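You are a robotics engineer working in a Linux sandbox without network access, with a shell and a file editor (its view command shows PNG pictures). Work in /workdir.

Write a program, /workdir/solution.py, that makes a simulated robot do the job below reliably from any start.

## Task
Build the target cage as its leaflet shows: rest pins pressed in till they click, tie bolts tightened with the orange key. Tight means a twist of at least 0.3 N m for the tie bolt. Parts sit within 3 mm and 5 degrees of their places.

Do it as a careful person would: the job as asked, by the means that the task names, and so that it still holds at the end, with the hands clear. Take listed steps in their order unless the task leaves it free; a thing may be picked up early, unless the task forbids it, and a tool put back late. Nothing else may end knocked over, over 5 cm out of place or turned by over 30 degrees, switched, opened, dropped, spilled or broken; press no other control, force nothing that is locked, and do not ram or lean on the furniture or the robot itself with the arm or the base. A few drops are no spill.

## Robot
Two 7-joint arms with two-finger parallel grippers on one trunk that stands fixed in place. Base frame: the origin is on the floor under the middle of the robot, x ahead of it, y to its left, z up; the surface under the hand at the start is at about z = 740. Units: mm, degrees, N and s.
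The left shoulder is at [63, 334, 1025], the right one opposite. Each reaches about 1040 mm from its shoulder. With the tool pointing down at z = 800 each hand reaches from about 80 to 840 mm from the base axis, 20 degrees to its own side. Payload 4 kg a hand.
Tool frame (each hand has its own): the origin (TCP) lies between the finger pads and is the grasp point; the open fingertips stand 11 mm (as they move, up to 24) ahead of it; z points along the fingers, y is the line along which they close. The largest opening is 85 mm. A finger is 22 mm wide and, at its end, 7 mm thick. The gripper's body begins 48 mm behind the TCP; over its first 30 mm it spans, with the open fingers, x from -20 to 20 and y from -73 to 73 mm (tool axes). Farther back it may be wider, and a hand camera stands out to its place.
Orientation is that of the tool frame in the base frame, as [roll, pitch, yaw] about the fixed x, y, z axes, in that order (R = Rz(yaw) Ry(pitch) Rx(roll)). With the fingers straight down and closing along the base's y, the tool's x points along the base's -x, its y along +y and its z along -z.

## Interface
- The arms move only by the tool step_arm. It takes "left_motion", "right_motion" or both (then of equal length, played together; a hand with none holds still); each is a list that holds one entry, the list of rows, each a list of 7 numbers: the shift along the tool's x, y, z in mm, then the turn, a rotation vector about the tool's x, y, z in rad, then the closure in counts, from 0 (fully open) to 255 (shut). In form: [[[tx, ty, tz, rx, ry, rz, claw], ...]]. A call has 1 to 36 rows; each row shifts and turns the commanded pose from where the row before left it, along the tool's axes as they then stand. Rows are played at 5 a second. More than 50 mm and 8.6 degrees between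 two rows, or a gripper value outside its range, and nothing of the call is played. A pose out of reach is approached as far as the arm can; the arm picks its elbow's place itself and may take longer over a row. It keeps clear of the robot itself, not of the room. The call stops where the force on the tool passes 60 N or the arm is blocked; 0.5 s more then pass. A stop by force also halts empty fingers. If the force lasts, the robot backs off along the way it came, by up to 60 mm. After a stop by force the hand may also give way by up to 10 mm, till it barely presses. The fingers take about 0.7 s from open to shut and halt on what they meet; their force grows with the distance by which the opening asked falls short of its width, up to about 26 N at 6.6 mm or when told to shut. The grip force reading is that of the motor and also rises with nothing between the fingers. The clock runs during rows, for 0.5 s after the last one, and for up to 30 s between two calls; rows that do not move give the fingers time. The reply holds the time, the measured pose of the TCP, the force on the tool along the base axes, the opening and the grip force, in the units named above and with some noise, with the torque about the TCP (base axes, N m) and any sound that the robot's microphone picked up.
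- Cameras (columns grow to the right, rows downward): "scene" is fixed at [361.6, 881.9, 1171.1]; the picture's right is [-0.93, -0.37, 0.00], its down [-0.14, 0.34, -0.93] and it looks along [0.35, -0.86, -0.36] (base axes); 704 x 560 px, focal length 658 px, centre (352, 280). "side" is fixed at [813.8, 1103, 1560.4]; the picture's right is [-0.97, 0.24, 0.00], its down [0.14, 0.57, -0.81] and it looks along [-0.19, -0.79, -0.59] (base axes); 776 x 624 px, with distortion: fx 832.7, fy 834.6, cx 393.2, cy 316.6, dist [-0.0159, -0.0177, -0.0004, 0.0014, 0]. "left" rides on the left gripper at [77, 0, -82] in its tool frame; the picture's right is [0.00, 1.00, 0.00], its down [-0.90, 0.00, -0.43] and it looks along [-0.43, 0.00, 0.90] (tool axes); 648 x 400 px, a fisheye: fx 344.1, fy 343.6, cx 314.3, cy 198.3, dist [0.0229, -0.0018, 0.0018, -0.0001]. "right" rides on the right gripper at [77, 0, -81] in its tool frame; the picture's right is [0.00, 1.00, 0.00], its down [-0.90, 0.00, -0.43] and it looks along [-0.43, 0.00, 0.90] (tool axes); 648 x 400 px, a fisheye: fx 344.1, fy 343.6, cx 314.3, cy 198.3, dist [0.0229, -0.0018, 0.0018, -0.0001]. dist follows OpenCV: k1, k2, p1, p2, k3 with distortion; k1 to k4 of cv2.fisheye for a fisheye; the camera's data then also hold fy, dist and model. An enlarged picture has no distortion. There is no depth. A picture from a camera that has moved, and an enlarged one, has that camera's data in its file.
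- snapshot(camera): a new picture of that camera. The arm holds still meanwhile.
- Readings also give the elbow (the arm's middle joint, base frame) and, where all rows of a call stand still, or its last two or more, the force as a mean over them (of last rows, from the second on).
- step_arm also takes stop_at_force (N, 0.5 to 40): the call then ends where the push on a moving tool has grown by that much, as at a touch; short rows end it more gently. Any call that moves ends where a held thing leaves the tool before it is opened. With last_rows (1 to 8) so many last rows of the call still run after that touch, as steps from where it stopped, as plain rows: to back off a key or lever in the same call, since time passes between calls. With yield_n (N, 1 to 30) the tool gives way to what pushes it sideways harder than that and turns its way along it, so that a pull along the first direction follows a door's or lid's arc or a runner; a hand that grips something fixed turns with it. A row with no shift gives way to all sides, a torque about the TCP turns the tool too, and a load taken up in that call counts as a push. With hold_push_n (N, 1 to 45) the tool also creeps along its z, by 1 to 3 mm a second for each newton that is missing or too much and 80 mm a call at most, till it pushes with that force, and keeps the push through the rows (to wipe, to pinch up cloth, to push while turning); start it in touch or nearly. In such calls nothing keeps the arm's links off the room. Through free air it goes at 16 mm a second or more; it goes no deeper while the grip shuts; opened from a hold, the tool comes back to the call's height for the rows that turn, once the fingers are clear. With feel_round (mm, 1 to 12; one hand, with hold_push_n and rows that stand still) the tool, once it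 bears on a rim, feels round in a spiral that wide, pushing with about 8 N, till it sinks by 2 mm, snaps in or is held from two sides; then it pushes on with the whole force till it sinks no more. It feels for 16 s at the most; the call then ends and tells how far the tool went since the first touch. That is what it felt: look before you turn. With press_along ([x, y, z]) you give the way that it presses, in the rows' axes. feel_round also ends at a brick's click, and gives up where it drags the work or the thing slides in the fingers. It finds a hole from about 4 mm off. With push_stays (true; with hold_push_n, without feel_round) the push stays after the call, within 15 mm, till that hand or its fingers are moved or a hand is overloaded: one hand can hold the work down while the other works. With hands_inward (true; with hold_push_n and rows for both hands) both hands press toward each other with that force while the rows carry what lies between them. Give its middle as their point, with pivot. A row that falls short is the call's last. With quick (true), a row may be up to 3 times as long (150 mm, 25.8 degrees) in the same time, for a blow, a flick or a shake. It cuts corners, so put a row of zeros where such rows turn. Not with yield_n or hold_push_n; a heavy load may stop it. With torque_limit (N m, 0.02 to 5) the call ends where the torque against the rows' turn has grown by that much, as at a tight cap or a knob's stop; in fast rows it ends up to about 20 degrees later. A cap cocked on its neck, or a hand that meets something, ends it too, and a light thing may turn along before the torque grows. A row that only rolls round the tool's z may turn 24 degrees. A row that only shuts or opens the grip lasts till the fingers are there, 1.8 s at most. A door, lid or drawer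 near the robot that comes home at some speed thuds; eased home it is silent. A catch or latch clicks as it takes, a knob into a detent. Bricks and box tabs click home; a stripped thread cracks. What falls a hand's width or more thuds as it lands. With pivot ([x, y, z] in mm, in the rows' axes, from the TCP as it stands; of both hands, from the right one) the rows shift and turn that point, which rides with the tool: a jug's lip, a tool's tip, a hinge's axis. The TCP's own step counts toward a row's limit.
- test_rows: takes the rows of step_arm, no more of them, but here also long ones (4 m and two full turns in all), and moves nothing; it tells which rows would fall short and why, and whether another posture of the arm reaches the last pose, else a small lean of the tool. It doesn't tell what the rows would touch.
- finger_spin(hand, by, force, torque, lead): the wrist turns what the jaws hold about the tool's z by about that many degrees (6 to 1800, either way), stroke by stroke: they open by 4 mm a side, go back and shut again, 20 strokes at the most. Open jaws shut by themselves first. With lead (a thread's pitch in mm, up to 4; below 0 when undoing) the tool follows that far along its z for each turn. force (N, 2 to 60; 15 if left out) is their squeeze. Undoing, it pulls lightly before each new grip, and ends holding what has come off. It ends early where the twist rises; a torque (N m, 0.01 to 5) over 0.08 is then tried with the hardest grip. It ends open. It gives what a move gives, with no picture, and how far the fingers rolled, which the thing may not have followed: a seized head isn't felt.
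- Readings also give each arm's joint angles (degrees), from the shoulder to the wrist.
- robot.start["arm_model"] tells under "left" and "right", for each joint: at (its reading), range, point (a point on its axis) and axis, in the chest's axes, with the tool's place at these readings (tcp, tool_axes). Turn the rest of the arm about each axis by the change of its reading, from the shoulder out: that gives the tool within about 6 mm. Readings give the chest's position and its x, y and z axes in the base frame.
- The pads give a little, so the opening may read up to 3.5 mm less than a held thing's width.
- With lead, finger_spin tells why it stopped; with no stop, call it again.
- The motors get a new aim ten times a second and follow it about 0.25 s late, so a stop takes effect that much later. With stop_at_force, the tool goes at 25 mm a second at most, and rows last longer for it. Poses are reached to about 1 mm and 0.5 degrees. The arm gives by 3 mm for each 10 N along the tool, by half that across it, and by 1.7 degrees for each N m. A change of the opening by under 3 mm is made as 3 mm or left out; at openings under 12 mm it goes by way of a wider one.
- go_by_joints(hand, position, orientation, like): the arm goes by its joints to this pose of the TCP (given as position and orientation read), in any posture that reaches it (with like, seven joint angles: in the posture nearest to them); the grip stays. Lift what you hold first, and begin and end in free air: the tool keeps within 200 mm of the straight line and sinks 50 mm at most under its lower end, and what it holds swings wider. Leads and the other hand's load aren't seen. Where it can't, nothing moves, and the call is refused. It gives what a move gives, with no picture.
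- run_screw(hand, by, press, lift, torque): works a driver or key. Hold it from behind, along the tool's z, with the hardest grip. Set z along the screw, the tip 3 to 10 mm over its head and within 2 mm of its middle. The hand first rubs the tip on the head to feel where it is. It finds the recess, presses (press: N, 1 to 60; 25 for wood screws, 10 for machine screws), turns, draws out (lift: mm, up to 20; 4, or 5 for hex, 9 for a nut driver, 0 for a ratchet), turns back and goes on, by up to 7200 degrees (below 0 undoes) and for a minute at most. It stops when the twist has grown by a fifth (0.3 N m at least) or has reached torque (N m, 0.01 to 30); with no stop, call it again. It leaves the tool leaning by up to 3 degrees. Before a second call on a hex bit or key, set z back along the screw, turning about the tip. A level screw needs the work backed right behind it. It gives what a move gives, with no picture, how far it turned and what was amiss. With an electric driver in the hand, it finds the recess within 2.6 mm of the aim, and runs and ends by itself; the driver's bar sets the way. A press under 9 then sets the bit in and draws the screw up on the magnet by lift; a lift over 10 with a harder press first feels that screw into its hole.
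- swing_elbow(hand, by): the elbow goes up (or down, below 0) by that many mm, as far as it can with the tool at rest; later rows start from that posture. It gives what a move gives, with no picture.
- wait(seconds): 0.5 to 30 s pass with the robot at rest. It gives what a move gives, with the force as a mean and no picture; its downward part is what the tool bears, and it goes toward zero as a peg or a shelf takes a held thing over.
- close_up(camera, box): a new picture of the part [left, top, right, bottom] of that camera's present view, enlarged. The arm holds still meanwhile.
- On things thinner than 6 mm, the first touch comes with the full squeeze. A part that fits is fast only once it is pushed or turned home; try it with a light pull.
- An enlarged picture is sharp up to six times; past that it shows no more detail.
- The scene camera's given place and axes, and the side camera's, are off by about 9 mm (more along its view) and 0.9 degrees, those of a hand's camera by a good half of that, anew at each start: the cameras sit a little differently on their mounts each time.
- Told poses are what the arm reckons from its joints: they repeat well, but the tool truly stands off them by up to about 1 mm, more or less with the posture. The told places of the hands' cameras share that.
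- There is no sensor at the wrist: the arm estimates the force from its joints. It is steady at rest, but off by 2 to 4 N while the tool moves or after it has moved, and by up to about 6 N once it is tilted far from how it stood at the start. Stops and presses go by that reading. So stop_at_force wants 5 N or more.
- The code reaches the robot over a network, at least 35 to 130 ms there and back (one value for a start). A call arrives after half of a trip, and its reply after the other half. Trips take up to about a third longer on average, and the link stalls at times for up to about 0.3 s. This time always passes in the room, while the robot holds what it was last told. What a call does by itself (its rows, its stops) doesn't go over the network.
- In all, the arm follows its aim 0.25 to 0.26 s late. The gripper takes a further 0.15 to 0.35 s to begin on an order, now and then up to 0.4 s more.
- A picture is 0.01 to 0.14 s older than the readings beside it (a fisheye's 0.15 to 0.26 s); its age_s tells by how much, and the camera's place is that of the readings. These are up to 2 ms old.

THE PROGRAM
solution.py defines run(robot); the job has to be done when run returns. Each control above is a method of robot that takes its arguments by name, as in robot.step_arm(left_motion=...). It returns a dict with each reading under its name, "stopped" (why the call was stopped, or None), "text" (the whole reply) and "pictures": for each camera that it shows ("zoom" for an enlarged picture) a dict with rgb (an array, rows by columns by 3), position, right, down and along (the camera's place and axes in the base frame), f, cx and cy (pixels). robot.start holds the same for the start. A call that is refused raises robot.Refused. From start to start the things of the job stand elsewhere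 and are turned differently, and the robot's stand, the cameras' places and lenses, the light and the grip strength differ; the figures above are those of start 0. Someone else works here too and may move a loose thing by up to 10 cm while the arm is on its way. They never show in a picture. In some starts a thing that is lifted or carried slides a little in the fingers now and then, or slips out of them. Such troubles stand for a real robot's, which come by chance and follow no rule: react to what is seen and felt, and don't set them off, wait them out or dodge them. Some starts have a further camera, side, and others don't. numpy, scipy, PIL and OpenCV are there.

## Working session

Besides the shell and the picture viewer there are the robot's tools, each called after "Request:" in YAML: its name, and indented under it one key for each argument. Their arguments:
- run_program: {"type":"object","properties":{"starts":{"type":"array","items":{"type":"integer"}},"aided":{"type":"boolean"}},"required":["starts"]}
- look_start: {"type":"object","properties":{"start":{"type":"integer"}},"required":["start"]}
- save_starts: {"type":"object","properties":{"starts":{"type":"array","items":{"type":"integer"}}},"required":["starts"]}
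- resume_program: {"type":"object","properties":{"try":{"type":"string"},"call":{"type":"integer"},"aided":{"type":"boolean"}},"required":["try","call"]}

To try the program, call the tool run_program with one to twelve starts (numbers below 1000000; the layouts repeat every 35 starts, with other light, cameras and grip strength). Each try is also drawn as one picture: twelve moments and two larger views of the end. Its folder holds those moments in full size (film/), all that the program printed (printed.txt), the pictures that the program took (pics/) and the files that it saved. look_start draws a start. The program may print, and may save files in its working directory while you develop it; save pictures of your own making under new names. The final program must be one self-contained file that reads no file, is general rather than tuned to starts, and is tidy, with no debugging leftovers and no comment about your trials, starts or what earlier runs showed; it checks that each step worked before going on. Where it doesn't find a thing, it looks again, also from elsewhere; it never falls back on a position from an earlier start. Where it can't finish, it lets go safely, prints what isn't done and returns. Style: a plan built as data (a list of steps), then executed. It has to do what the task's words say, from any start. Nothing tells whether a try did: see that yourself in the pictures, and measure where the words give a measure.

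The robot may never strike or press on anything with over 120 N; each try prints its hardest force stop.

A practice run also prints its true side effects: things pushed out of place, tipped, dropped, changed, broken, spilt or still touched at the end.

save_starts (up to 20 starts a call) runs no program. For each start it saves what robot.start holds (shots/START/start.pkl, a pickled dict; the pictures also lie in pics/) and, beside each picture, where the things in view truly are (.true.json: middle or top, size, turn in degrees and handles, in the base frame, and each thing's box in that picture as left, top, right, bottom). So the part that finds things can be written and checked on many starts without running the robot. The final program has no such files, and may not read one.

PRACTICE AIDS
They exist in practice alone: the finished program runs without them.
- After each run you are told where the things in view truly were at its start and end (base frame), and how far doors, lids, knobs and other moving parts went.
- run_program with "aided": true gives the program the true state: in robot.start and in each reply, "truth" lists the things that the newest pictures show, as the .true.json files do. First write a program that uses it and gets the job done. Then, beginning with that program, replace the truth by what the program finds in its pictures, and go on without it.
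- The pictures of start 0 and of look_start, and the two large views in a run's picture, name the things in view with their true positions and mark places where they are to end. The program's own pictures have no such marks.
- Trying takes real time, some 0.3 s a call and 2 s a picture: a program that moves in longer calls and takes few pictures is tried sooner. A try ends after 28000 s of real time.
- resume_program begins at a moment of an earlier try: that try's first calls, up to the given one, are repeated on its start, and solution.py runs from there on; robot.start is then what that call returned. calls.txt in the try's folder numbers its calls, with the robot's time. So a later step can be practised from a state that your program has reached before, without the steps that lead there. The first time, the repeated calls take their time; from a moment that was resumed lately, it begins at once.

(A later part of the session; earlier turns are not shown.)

```bash
cd /workdir; cat src/f_routes.py src/h_moves.py src/k_building.py
```

```text
# ---------------------------------------------------------------- ways through the air

HEADROOM = 18.0


def hand_points(opening, closed=None):
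    return hand_shape(round(opening), closed and round(closed)).skin(7.0)


def place_points(tools, points):
    tools = np.asarray(tools)
    return points @ np.swapaxes(tools[..., :3, :3], -1, -2) + tools[..., None, :3, 3]


def roof_over(heights):
    """The lowest arch, without dips, that lies over all the heights."""
    steps = np.arange(len(heights))
    corners = [0]
    while corners[-1] < len(heights) - 1:
        k = corners[-1]
        corners.append(k + 1 + int(np.argmax((heights[k + 1:] - heights[k]) / (steps[k + 1:] - k))))
    return np.interp(steps, corners, heights[corners])


def thinned(poses, step=45.0, swing=8.2):
    """As few of the poses as the length of a row allows; the first one is where the tool stands."""
    kept = [poses[0]]
    for here, following in zip(poses[1:], poses[2:]):
        twist = twist_between(kept[-1], following)
        if np.linalg.norm(twist[:3]) > step or np.degrees(np.linalg.norm(twist[3:])) > swing:
            kept.append(here)
    return kept[1:] + [poses[-1]]


def route(arm, start, goal, relief, points, floor=0.0):
    """(cost, poses): straight up, over everything with no point under floor, and straight down; None if there is none."""
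    first, last = arm.heading(start, present=start is arm.aim), arm.heading(goal)
    half_way = tool_pose((start[:3, 3] + goal[:3, 3]) / 2, (first + last) / 2, (tool_angles(start)[1] + tool_angles(goal)[1]) / 2)
    inward = level(azimuth(arm.shoulder - half_way[:3, 3]))
    best = None
    for pull in (0, 70, 150, 250):
        via = shifted(half_way, inward * pull)
        legs = np.array([start, *between(start, via, 11, 2, first, (first + last) / 2),
                         *between(via, goal, 11, 2, (first + last) / 2, last)])
        swept = place_points(legs, points)
        lifted = floor - swept[..., 2].min(-1)
        for grade, extra in ((2, 0.0), (1, 1.5), (0, 5.0)):
            arch = legs.copy()
            arch[:, 2, 3] = roof_over(legs[:, 2, 3] + np.maximum(np.maximum(HEADROOM - relief.gap(swept, grade), lifted), 0))
            arch = [T for a, b in zip(arch, arch[1:]) for T in between(a, b, 22, 4)]
            top = raised(start, max(0.0, arch[0][2, 3] - start[2, 3]))
            up, down = between(start, top, 40), between(arch[-1], goal, 40)
            length = sum(distance(a, b) for a, b in zip([start, *up, *arch, *down], [*up, *arch, *down]))
            strains = arm.strain(np.array([start, *arch, *down]))
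            cost = length / 300 + extra + strains[min(np.isfinite(strains).argmax() + 1, len(arch)):].max()
            if np.isfinite(cost) and (best is None or cost < best[0]):
                pause = [top] * (distance(start, top) > 5), [arch[-1]] * 2 * (distance(arch[-1], goal) > 5)
                best = cost, (up + pause[0]) * bool(pause[0]) + thinned([top, *arch]) + pause[1] + down
        if best and best[0] < distance(start, goal) / 300 + 2:
            break
    return best


def vantages(arm, point, turns, tilts, span, relief, screens=()):
    """Tool poses, best first, from which the hand's camera sees the point from about span away."""
    outward, options, costs = azimuth(point - arm.shoulder), [], []
    for (i, by), (j, tilt), side, up, far in itertools.product(enumerate(turns), enumerate(tilts), (0, -15, 15, -30, 30),
                                                               (8, -4, 20), (1.0, 1.2, 1.45)):
        axes = tool_pose((0, 0, 0), outward + by, tilt)
        camera = axes @ arm.mount
        sight = camera[:3, :3] @ unit([np.tan(np.radians(side)), -np.tan(np.radians(up)), 1])
        options.append(shifted(axes, point - span * far * sight - camera[:3, 3]))
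        costs.append(0.15 * (i + j) + (side / 35) ** 2 + ((up - 8) / 25) ** 2 + 2 * (far - 1))
    costs = costs + arm.strain(np.array(options))
    for k in np.argsort(costs)[:np.isfinite(costs).sum()]:
        eye = (options[k] @ arm.mount)[:3, 3]
        if relief.gap(carry(options[k], hand_points(arm.asked_opening)), 2) > HEADROOM and \
                not any(hidden(shape, T, eye, point[None], 3.0)[0] for shape, T in screens):
            yield options[k]


# ---------------------------------------------------------------- choosing how to take and put a part

TILTS = np.arange(-35.0, 66, 5)
ROOM_COSTS = (np.inf, 1.5, 0.3, 0.0)
TAKE_PLAY, NARROW_PLAY, RELEASE_PLAY = 12, 6, 9       # by how much the fingers stand wider than the part


@dataclass
class Hold:
    """A way to take a part: the grip, which way round the hand is, and its tilt."""
    grip: Grip
    way: float
    tilt: float

    def tool(self, kind, T):
        """The tool's pose for a part at T: the pads as deep as its floor allows. None if that is too little."""
        point = carry(T, self.grip.point)
        headroom = self.grip.headroom or point[2] - lowest(kind, T) - 2.0
        cos, sin = np.cos(np.radians(self.tilt)), np.sin(np.radians(self.tilt))
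        side = 11 - (11 - np.clip(1.5 * headroom / (cos + abs(sin)), 5, 11)) * min(1.0, abs(self.tilt) / 15)
        depth = min(11.0, (headroom - side * abs(sin)) / cos)
        pads = pose((np.sign(sin) * (side - 11), 0, finger_tip(self.grip.width) - depth))
        heading = azimuth(T[:3, :3] @ self.grip.across) + self.way
        return tool_pose(point, heading, self.tilt) @ inverse(pads) if depth > 2.2 else None

    def held(self, T, tool):
        """The part's pose in the tool frame, once the pads have squared it."""
        local = inverse(tool) @ T
        across, point = local[:3, :3] @ self.grip.across, carry(local, self.grip.point)
        squaring = twisted(np.eye(4), np.r_[0, 0, 0, np.cross(across, (0, np.sign(across[1]), 0))])
        return pose(point * (1, 0, 1)) @ squaring @ inverse(pose(point)) @ local


@dataclass
class Move:
    cost: float
    arm: Arm
    thing: Thing
    hold: Hold
    take: np.ndarray
    place: tuple
    put: np.ndarray
    opening: float      # on the way to the part


def pose_of(place):
    """A place is a holder and a pose that counts from it, or None and a pose in the base frame."""
    holder, local = place
    return local if holder is None else holder.pose @ local


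def ways_to_take(kind, T, tilts=TILTS):
    """(hold, tool pose, pose in the hand) for a part at T."""
    return known_ways(kind, T.tobytes(), tuple(tilts))


@functools.lru_cache(64)
def known_ways(kind, pose_bytes, tilts):
    T, ways, slack = np.frombuffer(pose_bytes).reshape(4, 4), [], 0.14 if kind.is_round else 0.28
    grips = [grip for grip in kind.grips
             if abs(T[2, :3] @ grip.across) < slack and grip.leans[0] <= off_plumb(T) <= grip.leans[1]]
    for hold in itertools.starmap(Hold, itertools.product(grips, (90, -90), tilts)):
        tool = hold.tool(kind, T)
        if tool is not None:
            held = hold.held(T, tool)
            x, _, z = carry(held, kind.shape.skin(7.0)).T
            if np.all(z > np.maximum(-72, -22 - 0.8 * np.maximum(np.abs(x) - 25, 0))):
                ways.append((hold, tool, held))
    return ways


def room_cost(relief, tool, width, play):
    hand = hand_shape(round(width + play), round(width))
    if relief.gap(carry(tool, hand.hull), 0) < 0.8:
        return np.inf
    return ROOM_COSTS[relief.room(carry(tool, hand.skin(7.0)))]


def posture_costs(arm, tools, lift):
    """Strain and awkwardness of tool poses from which the hand has to rise by lift."""
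    tilt = np.degrees(np.arcsin(np.clip(tools[..., 2, 0], -1, 1)))
    fit = (np.abs(tools[..., 2, 1]) < 0.3) & (tools[..., 2, 2] < -0.3) & (tilt > -40)
    lifted = tools.copy()
    lifted[..., 2, 3] += lift
    costs = np.full(fit.shape, np.inf)
    costs[fit] = np.maximum(arm.strain(tools[fit]), arm.strain(lifted[fit])) + ((tilt[fit] - 12) / 55) ** 2
    return costs + 0.25 * (np.abs(tilt - 39) < 12)


def entry_depth(relief, kind, T):
    """How far above T a part first meets what it sits in or on."""
    return max(0.0, -float(relief.gap(carry(T, kind.shape.skin(3.0)), 0)))


def moves(bench, arms, thing, places, without=(), tilts=TILTS):
    """Ways, the best first, for the (arm, cost) pairs to bring the thing to one of the places."""
    kind, ways = thing.kind, ways_to_take(thing.kind, thing.pose, tilts)
    others = Relief(bench.table, [other for other in bench.loose() if other is not thing and other not in without])
    goals = [pose_of(place) for place in places]
    free = [k for k, goal in enumerate(goals) if others.gap(carry(raised(goal, 3), kind.shape.skin(7.0)), 0) > 0]
    if not ways or not free:
        return
    relief = bench.relief([thing, *without])
    takes, helds = (np.array([way[k] for way in ways]) for k in (1, 2))
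    puts = np.array([goals[k] for k in free])[:, None] @ np.linalg.inv(helds)
    lifts = [entry_depth(relief, kind, T) + 45 for T in (thing.pose, goals[free[0]])]
    awkward = np.array([way[0].grip.cost for way in ways])
    bounds = np.array([cost + awkward + posture_costs(arm, takes, lifts[0]) + posture_costs(arm, puts, lifts[1])
                       for arm, cost in arms])
    known, queue = {}, []

    def room(tool, width, play):
        key = tool.round(1).tobytes(), width, play
        if key not in known:
            known[key] = room_cost(relief, tool, width, play)
        return known[key]

    for flat in np.argsort(bounds, axis=None)[:np.isfinite(bounds).sum()]:
        a, g, w = np.unravel_index(flat, bounds.shape)
        while queue and queue[0][0] <= bounds[a, g, w]:
            yield heapq.heappop(queue)[2]
        hold, play = ways[w][0], TAKE_PLAY
        cost = room(takes[w], hold.grip.width, play)
        if cost > 1:
            cost, play = min((cost, play), (room(takes[w], hold.grip.width, NARROW_PLAY) + 0.6, NARROW_PLAY))
        if np.isfinite(cost):
            cost += bounds[a, g, w] + room(puts[g, w], hold.grip.width, RELEASE_PLAY)
        if np.isfinite(cost):
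            move = Move(cost, arms[a][0], thing, hold, takes[w], places[free[g]], puts[g, w], hold.grip.width + play)
            heapq.heappush(queue, (cost, flat, move))
    yield from (entry[2] for entry in sorted(queue))


def places_at(holder, kind, local, spins=None):
    return [(holder, local @ likeness) for likeness in spins or kind.likenesses]


def free_holes(bench, kind):
    """Places in the rack or the stand where a part of this kind can wait."""
    spins = [spin @ flip for spin in turns("z", range(0, 360, 30)) for flip in turns("x", (0, 180))] if kind is POST else None
    return [place for holder in bench.all(RACK) + bench.all(STAND) for other, local in holder.kind.holes
            if other is kind and bench.occupant(holder, local) is None for place in places_at(holder, kind, local, spins)]


def free_spots(bench, thing, count=30):
    """Places on the table or the stand, between the fixtures and away from the plate, where the thing can lie for a while."""
    kind, plate = thing.kind, bench.the(PLATE)
    border = ConvexHull(np.vstack(bench.ground)[:, :2]).equations
    relief = bench.relief([thing])
    rests = [attitude @ likeness for attitude in kind.attitudes if round(lean(attitude)) % 90 == 0
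             for likeness in kind.likenesses]
    rest = kind.resting(max(rests, key=lambda T: T[2, :3] @ thing.pose[2, :3]), 0)
    outline = carry(rest, kind.shape.skin(7.0)) * (1, 1, 0)
    grid = plate.pose[:2, 3] + np.mgrid[-400:401:20, -400:401:20].reshape(2, -1).T
    grid = grid[(grid @ border[:, :2].T + border[:, 2]).max(1) < -15]
    options = []
    for yaw in range(0, 180, 15):
        points = carry(turn("z", yaw), outline[:: max(1, len(outline) // 60)]) + np.c_[grid, np.zeros(len(grid))][:, None]
        floor = relief.height(points, 0).min(1)
        to_plate = np.maximum(np.abs(carry(inverse(plate.pose), points)[..., :2]) - (100, 55), 0)
        to_plate = np.linalg.norm(to_plate, axis=-1).min(1)
        on_table = (points[..., :2] @ border[:, :2].T + border[:, 2]).max((1, 2)) < 0
        clear = sum(relief.height(points + 14 * level(angle), 2).max(1) < floor + 1 for angle in range(0, 360, 45))
        usable = on_table & (relief.height(points, 2).max(1) < floor + 1) & (floor < bench.table + STAND_THICKNESS + 1) & (to_plate > 50)
        costs = (8 - clear) / 3 - np.minimum(to_plate, 110) / 40 + np.linalg.norm(grid - thing.pose[:2, 3], axis=1) / 400
        options += [(costs[k], upright((*grid[k], floor[k]), yaw)) for k in np.flatnonzero(usable)]
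    chosen = []
    for _, T in sorted(options, key=lambda option: option[0]):
        if len(chosen) < count and all(distance(T, S) > 45 or abs(wrap(yaw_of(T) - yaw_of(S), 180)) > 20 for S in chosen):
            chosen.append(T)
    return [(None, T @ half @ rest) for T in chosen for half in turns("z", (0, 180))]


# ---------------------------------------------------------------- building the cage

AWKWARD, HOPELESS = 1.8, 20.0       # costs of moves
GRAZE = 5.0


class Builder(Handler):
    """Chooses the moves that bring each part to its seat."""

    def __init__(self, robot):
        super().__init__(robot)
        self.efforts = {}

    def seats(self):
        """(kind, seat) in the leaflet's order; within each of its steps, the seats farthest from the robot come first."""
        return [(kind, seat) for kind, seats in CAGE
                for seat in sorted(seats, key=lambda seat: -np.linalg.norm((self.home @ seat)[:2, 3]))]

    def places(self, k):
        return places_at(self.bench.the(PLATE), *self.seats[k])

    def arm_costs(self):
        return [(arm, 0.0 if arm is self.active else 0.5) for arm in self.usable]

    def options(self, thing, places, count):
        return list(itertools.islice(moves(self.bench, self.arm_costs(), thing, places), count))

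    def least_cost(self, bench, thing, places, without=()):
        move = next(moves(bench, [(arm, 0.0) for arm in self.usable], thing, places, without), None)
        return move.cost if move else HOPELESS

    def outlook(self, k):
        """The bench as it will be when seat k is due, but for the parts that lie about."""
        plate, rack = self.bench.the(PLATE), self.bench.the(RACK)
        later = {KEY, *(kind for kind, _ in self.seats[k:])} - {self.seats[k][0]}
        staying = [thing for thing in self.bench.things if not thing.kind.grips or (thing.holder is rack and thing.kind in later)]
        return Bench(staying + [Thing(kind, seat, plate) for kind, seat in self.seats[:k]], self.bench.table)

    def effort(self, thing, k):
        """What it will cost to bring the thing straight to seat k."""
        key = k, thing.kind, (thing.local * (10, 10, 10, 0.3)).astype(int).tobytes()
        if key not in self.efforts:
            self.efforts[key] = self.least_cost(self.outlook(k), thing, self.places(k))
        return self.efforts[key]

    def allot(self, things, numbers):
        """(effort, thing, seat number) for the best way to share out these seats among the things."""
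        efforts = np.array([[self.effort(thing, k) for k in numbers] for thing in things]).reshape(len(things), len(numbers))
        return [(efforts[i, j], things[i], numbers[j]) for i, j in zip(*linear_sum_assignment(efforts))]

    def via(self, thing, stops, onward, limit):
        """(move, the stops) for the best move to one of the stops, if it and the onward cost from there keep the limit."""
        rests, totals = {}, []
        for move in self.options(thing, stops, 600):
            key = move.place[1].round(1).tobytes()
            if move.cost > min([limit] + [total + 0.5 for total, _ in totals]) or (key not in rests and len(rests) > 60):
                break
            if key not in rests:
                rests[key] = onward(Thing(thing.kind, *move.place[::-1]))
            totals.append((move.cost + rests[key], move))
        ranked = [move for total, move in sorted(totals, key=lambda pair: pair[0]) if total < limit]
        move = next(filter(self.can_do, ranked[:30]), None)
        return move and (move, [move.place, *(other.place for other in ranked)])

    def stage(self, thing, onward, limit=HOPELESS):
        """(move, its places) to a stop from which the onward cost is low, or to one from which the thing can be stood up."""
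        if thing.stops > 3:
            return None
        holes = free_holes(self.bench, thing.kind)
        found = self.via(thing, holes, onward, limit) or self.via(thing, free_spots(self.bench, thing), onward, limit)
        if not found and holes and limit > HOPELESS / 2 and off_plumb(thing.pose) > 20:
            found = self.via(thing, free_spots(self.bench, thing),
                             lambda there: self.least_cost(self.bench, there, holes, [thing]), limit)
        return found

    def move_toward(self, thing, places):
        """(move, its places): straight there, else to a stop where the thing can be taken afresh; None if there is none."""
        move = next(filter(self.can_do, self.options(thing, places, 30)), None)
        return (move, places) if move else self.stage(thing, lambda there: self.least_cost(self.bench, there, places, [thing]))

    def clear_round(self, points, spare=()):
        """(move, its places) that takes away the loose part that is nearest to any of the points."""
        def gap(thing):
            return np.linalg.norm((carry(thing.pose, thing.kind.shape.skin(7.0))[:, None] - points)[..., :2], axis=-1).min()

        lasts = {kind: k for k, (kind, _) in enumerate(self.seats)}
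        near = [thing for thing in self.bench.loose() if thing not in spare and thing.kind in lasts and gap(thing) < 90]
        for thing in sorted(near, key=gap):
            def onward(there):
                return self.effort(there, lasts[there.kind]) + 3 * (gap(there) < 90)

            if found := self.stage(thing, onward):
                return found
        return None

    def graze_leaflet(self, thing, places):
        """The last resort for a part that stands beside the leaflet: a move on which the hand may graze its edge."""
        leaflet = self.bench.the(LEAFLET)
        leaflet.pose = leaflet.pose @ pose((-GRAZE * np.sign(carry(inverse(leaflet.pose), thing.pose[:3, 3])[0]), 0, 0))
        return self.move_toward(thing, places)

    def next_move(self, k):
        """(move, its places): first for any part that the growing cage would put out of reach, then for seat k."""
        loose, kind = self.bench.loose(), self.seats[k][0]
        due = {other: [j for j in range(k, len(self.seats)) if self.seats[j][0] is other] for other, _ in self.seats[k:]}
        for other, numbers in due.items():
            for effort, thing, j in self.allot([thing for thing in loose if thing.kind is other], numbers):
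                if effort > AWKWARD and (found := self.stage(thing, functools.partial(self.effort, k=j), effort - 0.8)):
                    return found
        parts, ranked = [thing for thing in loose if thing.kind is kind], []
        for thing in parts:
            rest = sum(entry[0] for entry in self.allot([other for other in parts if other is not thing], due[kind][1:]))
            ranked += [(move.cost + rest, move) for move in self.options(thing, self.places(k), 20)]
        move = next(filter(self.can_do, [move for _, move in sorted(ranked, key=lambda pair: pair[0])[:50]]), None)
        if move:
            return move, self.places(k)
        for thing in parts:
            if found := self.move_toward(thing, self.places(k)):
                return found
        found = self.clear_round(np.array([thing.pose[:3, 3] for thing in parts] + [pose_of(self.places(k)[0])[:3, 3]]))
        found = found or self.graze_leaflet(parts[0], self.places(k))
        if not found:
            raise Trouble(f"there is no way to bring a {kind.name} to its seat")
        return found

    def is_seated(self, k):
        thing = self.bench.occupant(self.bench.the(PLATE), self.seats[k][1])
        return thing is not None and thing.seated

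    def install(self, k):
        """One more move toward having a part home in seat k; what was merely found there is seen from close by, or set in anew."""
        (kind, seat), plate, places = self.seats[k], self.bench.the(PLATE), self.places(k)
        thing = self.bench.occupant(plate, seat)
        if thing is None:
            return self.carry_out(*self.next_move(k))
        local = min((local for _, local in places), key=lambda T: np.linalg.norm(twist_between(T, thing.local)[3:]))
        move = next(filter(self.can_do, self.options(thing, [(plate, local)], 30)), None)
        if move is None:
            raise Trouble(f"the {kind.name} in the cage is out of reach")
        if kind is PIN:
            return self.carry_out(move, places)
        self.go(move.arm, hover_over(kind, thing.pose, move.take), move.opening)
        return self.inspect(move.arm, thing, local)
```

```bash
cd /workdir; cat src/j_handling.py src/m_plan.py src/z_debug.py
```

```text
# ---------------------------------------------------------------- taking and putting

SIGHT_HEIGHT = 14.0
FEELERS = [np.zeros(3), np.zeros(3), *(1.2 * level(np.array([0, 180, 90, 270]))), *(2.2 * level(np.array([45, 225, 135, 315])))]
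HOME_WITHIN = 2.5
HEAD_SHAPE, SHANK_SHAPE = bolt_shape(shank=None), shank_shape()


def around(kind, T, margin=8.0):
    """Points that a picture has to take in to show the thing."""
    return np.vstack([carry(T, kind.shape.hull[::3]) + margin * np.array(way) for way in itertools.product((1, -1), repeat=3)])


def hover_over(kind, T, tool):
    """The tool lifted clear of the part, which it then sees between its fingers."""
    top, tips = carry(T, kind.shape.hull)[:, 2].max(), carry(tool, hand_shape(30).hull)[:, 2].min()
    return raised(tool, np.clip(top + 14 - tips, 32, 70))


def close_fit(bench, thing, T, view):
    """The fit, to one view from close by, of a part that rests about at T; it may be turned a little, or lean."""
    kind, screens = thing.kind, bench.screens([thing])
    prior = spread(3, 0.5 if kind is PIN else 1.0, 2, 8)
    fit = max((fit_shape(kind.shape, T, [view], prior, reach, screens) for reach in (3.0, 7.0)), key=Fit.weight)
    if fit.merit > 0.82:
        return fit
    T = shifted(T, fit.pose[:3, 3] - T[:3, 3])
    middle, sight = pose(carry(T, kind.signs[0][1].hull.mean(0))), unit(T[:3, 3] - view.eye)
    spins = turns("z", (0,) if kind.is_round and off_plumb(T) < 10 else (-7, 7, -14, 14))
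    guesses = [middle @ spin @ inverse(middle) @ T for spin in spins] + [T @ double for double in kind.doubles if kind is POST]
    fit = max([fit, *(fit_shape(kind.shape, guess, [view], prior, 3.0, screens) for guess in guesses)], key=Fit.weight)
    if fit.merit > 0.78:
        return fit
    guesses = tipped(kind, fit.pose, (-4, 4, -12, 12, -25, 25)) + [shifted(fit.pose, sight * far) for far in (-8, -4, 4, 8)]
    other = max((fit_shape(kind.shape, guess, [view], spread(4, 4, 6, 10), 3.0, screens) for guess in guesses), key=Fit.weight)
    sunk = bench.table - lowest(kind, other.pose)
    other = fit_shape(kind.shape, shifted(other.pose, sight * sunk / sight[2] * (sunk > -5)), [view], prior, 2.0, screens)
    return other if other.merit > fit.merit + 0.05 and other.count > fit.count else fit


def fit_hanging_bolt(T, tool, view):
    """The fit of a bolt that hangs by its head and is seen nearly end on: first the head, then the tip, if that shows."""
    axes = tool[:3, :3]
    head = max((fit_shape(HEAD_SHAPE, shifted(T, axes @ (x, 0, z)), [view], known_to((2, 1, 2), (0.1,) * 3, axes), 2.0)
                for x, z in itertools.product((0, -2, 2, -4, 4), (0, 2.5))), key=Fit.weight)
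    tips = [fit_shape(SHANK_SHAPE, twisted(head.pose, np.r_[0, 0, 0, np.radians(swing) * axes[:, 1]]), [view],
                      known_to((0.1,) * 3, (0.7,) * 3), 2.5) for swing in np.arange(-15, 15.1, 1.0)]
    tip = max(tips, key=lambda fit: fit.merit - angle_between(fit.pose[:3, 2], T[:3, 2]) / 100)
    if DEBUG: DEBUG("tip", head.merit, head.count, tip.support, tip.mark_support, tip.count, twist_between(inverse(tool) @ T, inverse(tool) @ tip.pose) * (1, 1, 1, 57.3, 57.3, 57.3))
    if tip.merit > 0.75 and tip.mark_support > 0.7:
        head.pose, head.support = tip.pose, max(head.support, tip.support)
    return head


def side_step(bench, arm, sight):
    """A shift from the sight by which the tip of a hanging bolt comes to be seen against a plain ground."""
    eye, tip = (sight @ arm.mount)[:3, 3], carry(sight @ arm.held, (0, 0, -BOLT_LENGTH))
    rim = tip + 9 * level(np.arange(0.0, 360, 60))
    ground = eye + (rim - eye) * (bench.table + 1 - eye[2]) / (rim - eye)[:, 2:]

    def cost(step):
        clutter = sum(hidden(*body, eye + step, ground + step, 0).mean() for body in bench.screens([arm.load, bench.the(PLATE)]))
        return 3 * clutter + arm.strain(shifted(sight, step)[None])[0] + np.linalg.norm(step) / 40

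    return min((length * level(angle) for length in (0, 28, 38) for angle in np.arange(0.0, 360, 30)), key=cost)


def differ(A, B, mm, degrees):
    return distance(A, B) > mm or np.degrees(np.linalg.norm(twist_between(A, B)[3:])) > degrees


class Handler(Lookout):
    """Takes parts and puts them in places, with a look before each and a look after."""

    def __init__(self, robot):
        super().__init__(robot)
        self.focus, self.bad_takes = None, []

    def go(self, arm, goal, opening=None):
        if not self.travel(arm, goal, opening):
            raise Trouble(f"the {arm.name} arm can't get there")

    def is_bad(self, move):
        """Whether much the same take has gone wrong before."""
        return any(arm is move.arm and not differ(move.take, T, 12, 14) for arm, T in self.bad_takes)

    def can_do(self, move):
        """Whether the arm can follow the whole move from where it is."""
        arm, kind, goal, width = move.arm, move.thing.kind, pose_of(move.place), move.hold.grip.width
        if self.is_bad(move):
            return False
        hover, relief = hover_over(kind, move.thing.pose, move.take), self.relief([move.thing])
        sight = raised(move.put, entry_depth(relief, kind, goal) + SIGHT_HEIGHT)
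        points = np.vstack([hand_points(width), carry(inverse(move.put) @ goal, kind.shape.skin(7.0))])
        onward = route(arm, move.take, sight, relief, points, self.bench.table + LOWEST_TRAVEL)
        return bool(onward and self.can_reach(arm, hover, move.opening, [move.take, *onward[1], move.put]))

    def study(self, arm, points, holder, without):
        """Pictures of the points and of the holder, whose pose is brought up to date; gives them and that pose as seen."""
        views = [arm.look(points)]
        if arm.load:
            self.fit_load(arm, views[0])
        if holder is None:
            return views, np.eye(4)
        views.append(arm.look(carry(holder.pose, holder.kind.shape.hull)))
        shown = [thing for thing in self.bench.family(holder) if thing is not without and thing.kind is not PIN]
        shape = assembly(holder.kind, [(thing.kind, thing.local) for thing in shown if thing is not holder])
        fit = fit_shape(shape, holder.pose, views, spread(3, 0.7, 0.25, 2), 4.0, self.bench.screens(shown))
        if DEBUG: DEBUG("holder", holder.kind.name, fit.merit, fit.count, fit.shown, fit.pose[:3, 3] - holder.pose[:3, 3], yaw_of(fit.pose), lean(fit.pose), shape, fit.pose)
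        if fit.merit > 0.55:
            holder.pose = upright((*fit.pose[:2, 3], holder.pose[2, 3]), yaw_of(fit.pose))
            return views, fit.pose
        if fit.shown > 60:
            raise Trouble(f"the {holder.kind.name} is not where it was")
        return views, holder.pose

    def fit_load(self, arm, view):
        """Finds how the thing sits in the fingers; it may have slid or swung between the pads."""
        thing, tool = arm.load, view.screens[0][1]
        pivot = pose((0, 0, finger_tip(arm.opening) - 8))

        def best(held, swings, slides, sides, reach):
            prior = known_to((reach / 2, 1.0, reach / 2), (0.7, reach, 0.7), tool[:3, :3])
            guesses = [tool @ pose(shift) @ pivot @ turn("y", swing) @ inverse(pivot) @ held
                       for swing, *shift in itertools.product(swings, slides[:3], sides, slides)]
            return max((fit_shape(thing.kind.shape, guess, [view], prior, reach) for guess in guesses), key=Fit.weight)

        if arm.has_bolt_by_head:
            fit = fit_hanging_bolt(tool @ arm.held, tool, view)
        else:
            fit = best(arm.held, [0], [0], (0, -1, 1), 1.6 if thing.kind is PIN else 2.5)
        side = (inverse(tool) @ fit.pose - arm.held)[1, 3]
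        for doubtful, swings, slides in (({PIN: 0.6, BOLT: 0.0}.get(thing.kind, 0.82), (0, -6, 6), (0, -4, 4)),
                                         (0.6, range(-60, 61, 10), (0, -8, 8, -16, 16))):
            if fit.merit < doubtful:
                other = best(arm.held, swings, slides, [side], 4.0)
                fit = other if other.merit > 0.68 and other.weight() > 1.3 * fit.weight() else fit
        if thing.kind is POST and fit.merit < 0.7:
            others = [best(arm.held @ spin, [0], [0], [side], 2.5) for spin in turns("z", (-30, -15, 15, 30))]
            fit = max([fit, *(other for other in others if other.merit > 0.7)], key=Fit.weight)
        if DEBUG: DEBUG("load", thing.kind.name, fit.merit, fit.count, twist_between(arm.held, inverse(tool) @ fit.pose) * (1, 1, 1, 57.3, 57.3, 57.3), thing.kind.shape, fit.pose)
        if fit.merit > 0.55:
            arm.held = inverse(tool) @ fit.pose
        thing.pose = tool @ arm.held

    def grasp(self, move):
        """Shuts the fingers on the thing. False if a close look shows that it lies otherwise than the move supposed."""
        arm, thing, hold = move.arm, move.thing, move.hold
        kind, width, self.focus = thing.kind, hold.grip.width, thing.pose[:3, 3]
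        self.go(arm, hover_over(kind, thing.pose, move.take), move.opening)
        fit = close_fit(self.bench, thing, thing.pose, arm.look(around(kind, thing.pose)))
        if DEBUG: DEBUG("take", kind.name, arm.name, hold.tilt, fit.merit, fit.count, twist_between(thing.pose, fit.pose) * (1, 1, 1, 57.3, 57.3, 57.3), kind.shape, fit.pose)
        if fit.merit < 0.6:
            self.bench.things.remove(thing)
            raise Trouble(f"the {kind.name} is not where it was")
        thing.pose = standing(fit.pose)
        take = hold.tool(kind, thing.pose)
        if take is None or differ(take, move.take, 6, 14) or \
                room_cost(self.relief([thing]), take, width, move.opening - width - 3) == np.inf:
            return False
        self.bad_takes.append((arm, take))
        arm.glide(between(arm.aim, raised(take, arm.aim[2, 3] - take[2, 3])))
        if not arm.creep(take, TOUCH + 1, 4.0) and arm.tool[2, 3] > take[2, 3] + 1:
            if DEBUG: DEBUG("early", arm.reading["stopped"], arm.force, arm.tool[:3, 3] - take[:3, 3])
            arm.rise(4)
            arm.creep(take, TOUCH + 4, 3.0)
        if arm.tool[2, 3] > take[2, 3] + 3:
            raise Trouble(f"something is in the way of the fingers at the {kind.name}")
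        arm.grip(SHUT)
        if DEBUG: DEBUG("grip", arm.opening, arm.tool[:3, 3] - take[:3, 3])
        if not -3.6 < arm.opening - width < 2.0:
            raise Trouble(f"the fingers did not get the {kind.name}")
        self.bad_takes.pop()
        arm.load, arm.held = thing, hold.held(thing.pose, arm.tool)
        return True

    def take(self, move):
        if not self.grasp(move):
            return False
        arm, thing = move.arm, move.thing
        depth = entry_depth(self.relief([thing]), thing.kind, thing.pose)
        thing.local, thing.holder, thing.seated = thing.pose, None, False
        if not arm.creep(raised(arm.tool, depth + 5), 20, 5.0):
            raise Trouble(f"the {thing.kind.name} does not come away: {arm.reading['stopped']}")
        return True

    def can_put(self, arm, place, relief):
        tool = raised(pose_of(place) @ inverse(arm.held), 2.5)
        return np.isfinite(posture_costs(arm, tool[None], 30)[0] + room_cost(relief, tool, arm.opening, RELEASE_PLAY))

    def hover_with(self, arm, places):
        """Brings what the arm holds over the first of the places that it can; gives that place, its depth and the side step."""
        relief = self.relief([arm.load])
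        for place in itertools.islice((place for place in places if self.can_put(arm, place, relief)), 8):
            entry = entry_depth(relief, arm.load.kind, pose_of(place))
            sight = raised(pose_of(place) @ inverse(arm.held), entry + SIGHT_HEIGHT)
            step = side_step(self.bench, arm, sight) if arm.has_bolt_by_head and place[0] else np.zeros(3)
            if not differ(sight, arm.aim, 45 if step.any() else 20, 12):
                arm.glide(between(arm.aim, shifted(sight, step), 15, 3))
            elif not self.travel(arm, shifted(sight, step)):
                continue
            return place, entry, step
        raise Trouble(f"the {arm.load.kind.name} can't be brought to its place as it sits in the fingers")

    def put(self, arm, places):
        """Sets what the arm holds down in one of the places, the first if it can, and lets go; it feels round about if need be."""
        thing, feelers = arm.load, list(FEELERS)
        for _ in range(len(FEELERS) + 4):
            (holder, local), entry, step = self.hover_with(arm, places)
            self.focus = arm.tool[:3, 3]
            _, seen = self.study(arm, around(thing.kind, arm.tool @ arm.held), holder, thing)
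            tool = seen @ local @ inverse(arm.held)
            sight = raised(tool, entry + SIGHT_HEIGHT)
            if differ(shifted(sight, step), arm.tool, 8, 2.5) or not self.can_put(arm, (holder, local), self.relief([thing])):
                continue
            if step.any():
                arm.play(between(arm.aim, sight, 15, 3))
            tool = shifted(tool, carry(turn("z", tool_angles(tool)[0]), feelers.pop(0)))
            if self.lower(arm, tool, entry, thing.kind is PIN and holder is self.bench.the(PLATE)):
                thing.holder, thing.local = holder, local
                self.let_go(arm)
                return self.inspect(arm, thing, local)
            arm.creep(raised(tool, entry + SIGHT_HEIGHT), 20, 5.0)
            if not feelers or holder is None:
                break
        raise Trouble(f"the {thing.kind.name} does not go into its place")

    def lower(self, arm, tool, entry, clicks):
        """Lowers what the arm holds to this tool pose; False if it meets something on the way, or nothing there."""
        arm.heard = ""
        arm.glide(between(arm.aim, raised(tool, entry + 3), 8))
        arm.creep(raised(tool, -3), TOUCH, 2.0 if entry < 30 else 3.0)
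        height = arm.tool[2, 3] - tool[2, 3]
        if DEBUG: first = height
        if -4 < height < min(entry - 2.5, 9) and (clicks or height > 1.5):
            arm.push(tool[2, 3] - np.arange(2, 27 if clicks else 7, 4))
            height = arm.tool[2, 3] - tool[2, 3]
        if DEBUG: DEBUG("lower", entry, first, height, arm.tool[:2, 3] - tool[:2, 3], arm.force, arm.heard)
        if not arm.holds():
            raise Trouble(f"the {arm.load.kind.name} has left the fingers")
        return "snap" in arm.heard if clicks else -4 < height < SPIGOT / 2

    def let_go(self, arm):
        thing, arm.load = arm.load, None
        arm.play([raised(arm.aim, max(0.0, arm.tool[2, 3] - arm.aim[2, 3]))])
        arm.grip(arm.opening + RELEASE_PLAY + 0.5)
        arm.glide(between(arm.aim, hover_over(thing.kind, thing.pose, arm.aim), 15))

    def inspect(self, arm, thing, local):
        """Looks whether the thing is home at this pose in its holder; if it is not, it counts as loose."""
        kind, holder = thing.kind, thing.holder
        views, seen = self.study(arm, around(kind, thing.pose), holder, thing)
        in_cage = holder is self.bench.the(PLATE)
        if in_cage:
            prior, screens = spread(1.2, 0.7 if kind is PIN else 2.0, 3, 8), self.bench.screens([thing])
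            home, high = (fit_shape(kind.shape, raised(seen @ local, z), views[:1], prior, 3.5, screens) for z in (0, SPIGOT))
            fit = high if high.merit > home.merit + 0.05 and kind is not BOLT else home
        else:
            fit = close_fit(self.bench, thing, seen @ local, views[0])
        error = twist_between(seen @ local, fit.pose)
        if DEBUG: DEBUG("inspect", kind.name, fit.merit, fit.count, error * (1, 1, 1, 57.3, 57.3, 57.3), kind.shape, fit.pose)
        clicked = in_cage and kind is PIN and "snap" in arm.heard
        if fit.merit < (0.35 if clicked else 0.55):
            self.bench.things.remove(thing)
            raise Trouble(f"the {kind.name} is not where it was put")
        thing.local = inverse(seen) @ fit.pose
        spin = turn("z", -np.degrees(error[5]) * np.sign(local[2, 2]) * kind.is_round)
        if clicked or (in_cage and not differ(thing.local @ spin, local, HOME_WITHIN, 4.5)):
            thing.local, thing.seated = local, True
        elif holder is None or in_cage or differ(thing.local @ spin, local, 8, 20):
            thing.local, thing.holder = standing(thing.pose), None

    def carry_out(self, move, places):
        if self.take(move):
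            move.thing.stops += move.place[0] is not self.bench.the(PLATE) and move.thing.kind is not KEY
            self.put(move.arm, [move.place, *places])

    def aside(self, thing):
        """Where the thing can wait: lists of places, the better list first."""
        return [places for places in (free_holes(self.bench, thing.kind), free_spots(self.bench, thing)) if places]

    def free_hand(self, arm):
        """After a trouble: lays aside what the arm still holds, and lifts the hand clear."""
        thing = arm.load
        if thing and not arm.holds():
            self.focus, arm.load = arm.tool[:3, 3], None
            self.bench.things.remove(thing)
        for places in self.aside(thing) if arm.load else ():
            thing.pose = arm.tool @ arm.held
            with contextlib.suppress(Trouble):
                return self.put(arm, places)
            if not arm.holds():
                return self.free_hand(arm)
        if arm.load:
            self.set_down(arm)
        if arm.asked_opening == SHUT:
            arm.grip(min(max(arm.opening, 20) + TAKE_PLAY, WIDE_OPEN))
        arm.rise(40)

    def withdraw(self):
        """Leaves both hands empty and clear of the bench."""
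        for arm in self.arms if self.home is not None else ():
            with contextlib.suppress(Trouble):
                if arm.asked_opening == SHUT:
                    self.free_hand(arm)
                self.park(arm)

    def set_down(self, arm):
        """The last resort: lowers what the arm holds onto a free spot in whatever way it hangs, and lets go."""
        thing = arm.load
        thing.pose = arm.tool @ arm.held
        for place in free_spots(self.bench, thing)[::2]:
            T = shifted(thing.pose, pose_of(place)[:3, 3] - middle_of(thing.kind, thing.pose))
            tool = raised(T @ inverse(arm.held), entry_depth(self.relief([thing]), thing.kind, T))
            with contextlib.suppress(Trouble):
                if self.travel(arm, raised(tool, 20)):
                    break
        arm.creep(raised(arm.aim, self.bench.table - arm.aim[2, 3]), TOUCH, 3.0)
        self.focus, thing.pose = arm.tool[:3, 3], arm.tool @ arm.held
        self.let_go(arm)
        self.bench.things.remove(thing)


# ---------------------------------------------------------------- the plan

@dataclass
class Step:
    title: str
    is_done: callable
    advance: callable       # one move toward being done
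    moves_left: int = 16
    troubles_left: int = 5


def make_plan(fitter):
    """The leaflet's steps in their order."""
    bind, numbers = functools.partial, {id(seat): number for number, (_, seats) in enumerate(CAGE, 2) for seat in seats}
    plan = [Step(f"leaflet step {numbers[id(seat)]}: the {kind.name} at {seat[0, 3]:.0f}, {seat[1, 3]:.0f} on the plate",
                 bind(fitter.is_seated, k), bind(fitter.install, k)) for k, (kind, seat) in enumerate(fitter.seats)]
    plan += [Step(f"tighten the tie bolt at {seat[0, 3]:.0f}, {seat[1, 3]:.0f}", bind(fitter.is_tight, seat), bind(fitter.tighten, seat))
             for kind, seat in fitter.seats if kind is BOLT]
    return plan + [Step("put the key back", fitter.key_is_home, fitter.stow_key),
                   Step("slide the cage back", fitter.cage_is_home, fitter.slide_cage_home)]


def execute(fitter, plan):
    """Always works on the first step that is not done, so that what comes undone is done again."""
    while step := next((step for step in plan if not step.is_done()), None):
        if not step.moves_left or not step.troubles_left:
            raise Trouble(f"{step.title} fails again and again")
        step.moves_left -= 1
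        if DEBUG: DEBUG("step", step.title, fitter)
        try:
            step.advance()
        except Trouble as trouble:
            print(f"{step.title}: {trouble}")
            if DEBUG: DEBUG("trouble", trouble)
            step.troubles_left -= 1
            fitter.free_hand(fitter.active)
            fitter.look_again(fitter.focus)


def run(robot):
    fitter, plan = Fitter(robot), None
    try:
        fitter.survey()
        plan = make_plan(fitter)
        execute(fitter, plan)
    except Trouble as trouble:
        print(f"Giving up: {trouble}")
    fitter.withdraw()

DEBUG = None
```

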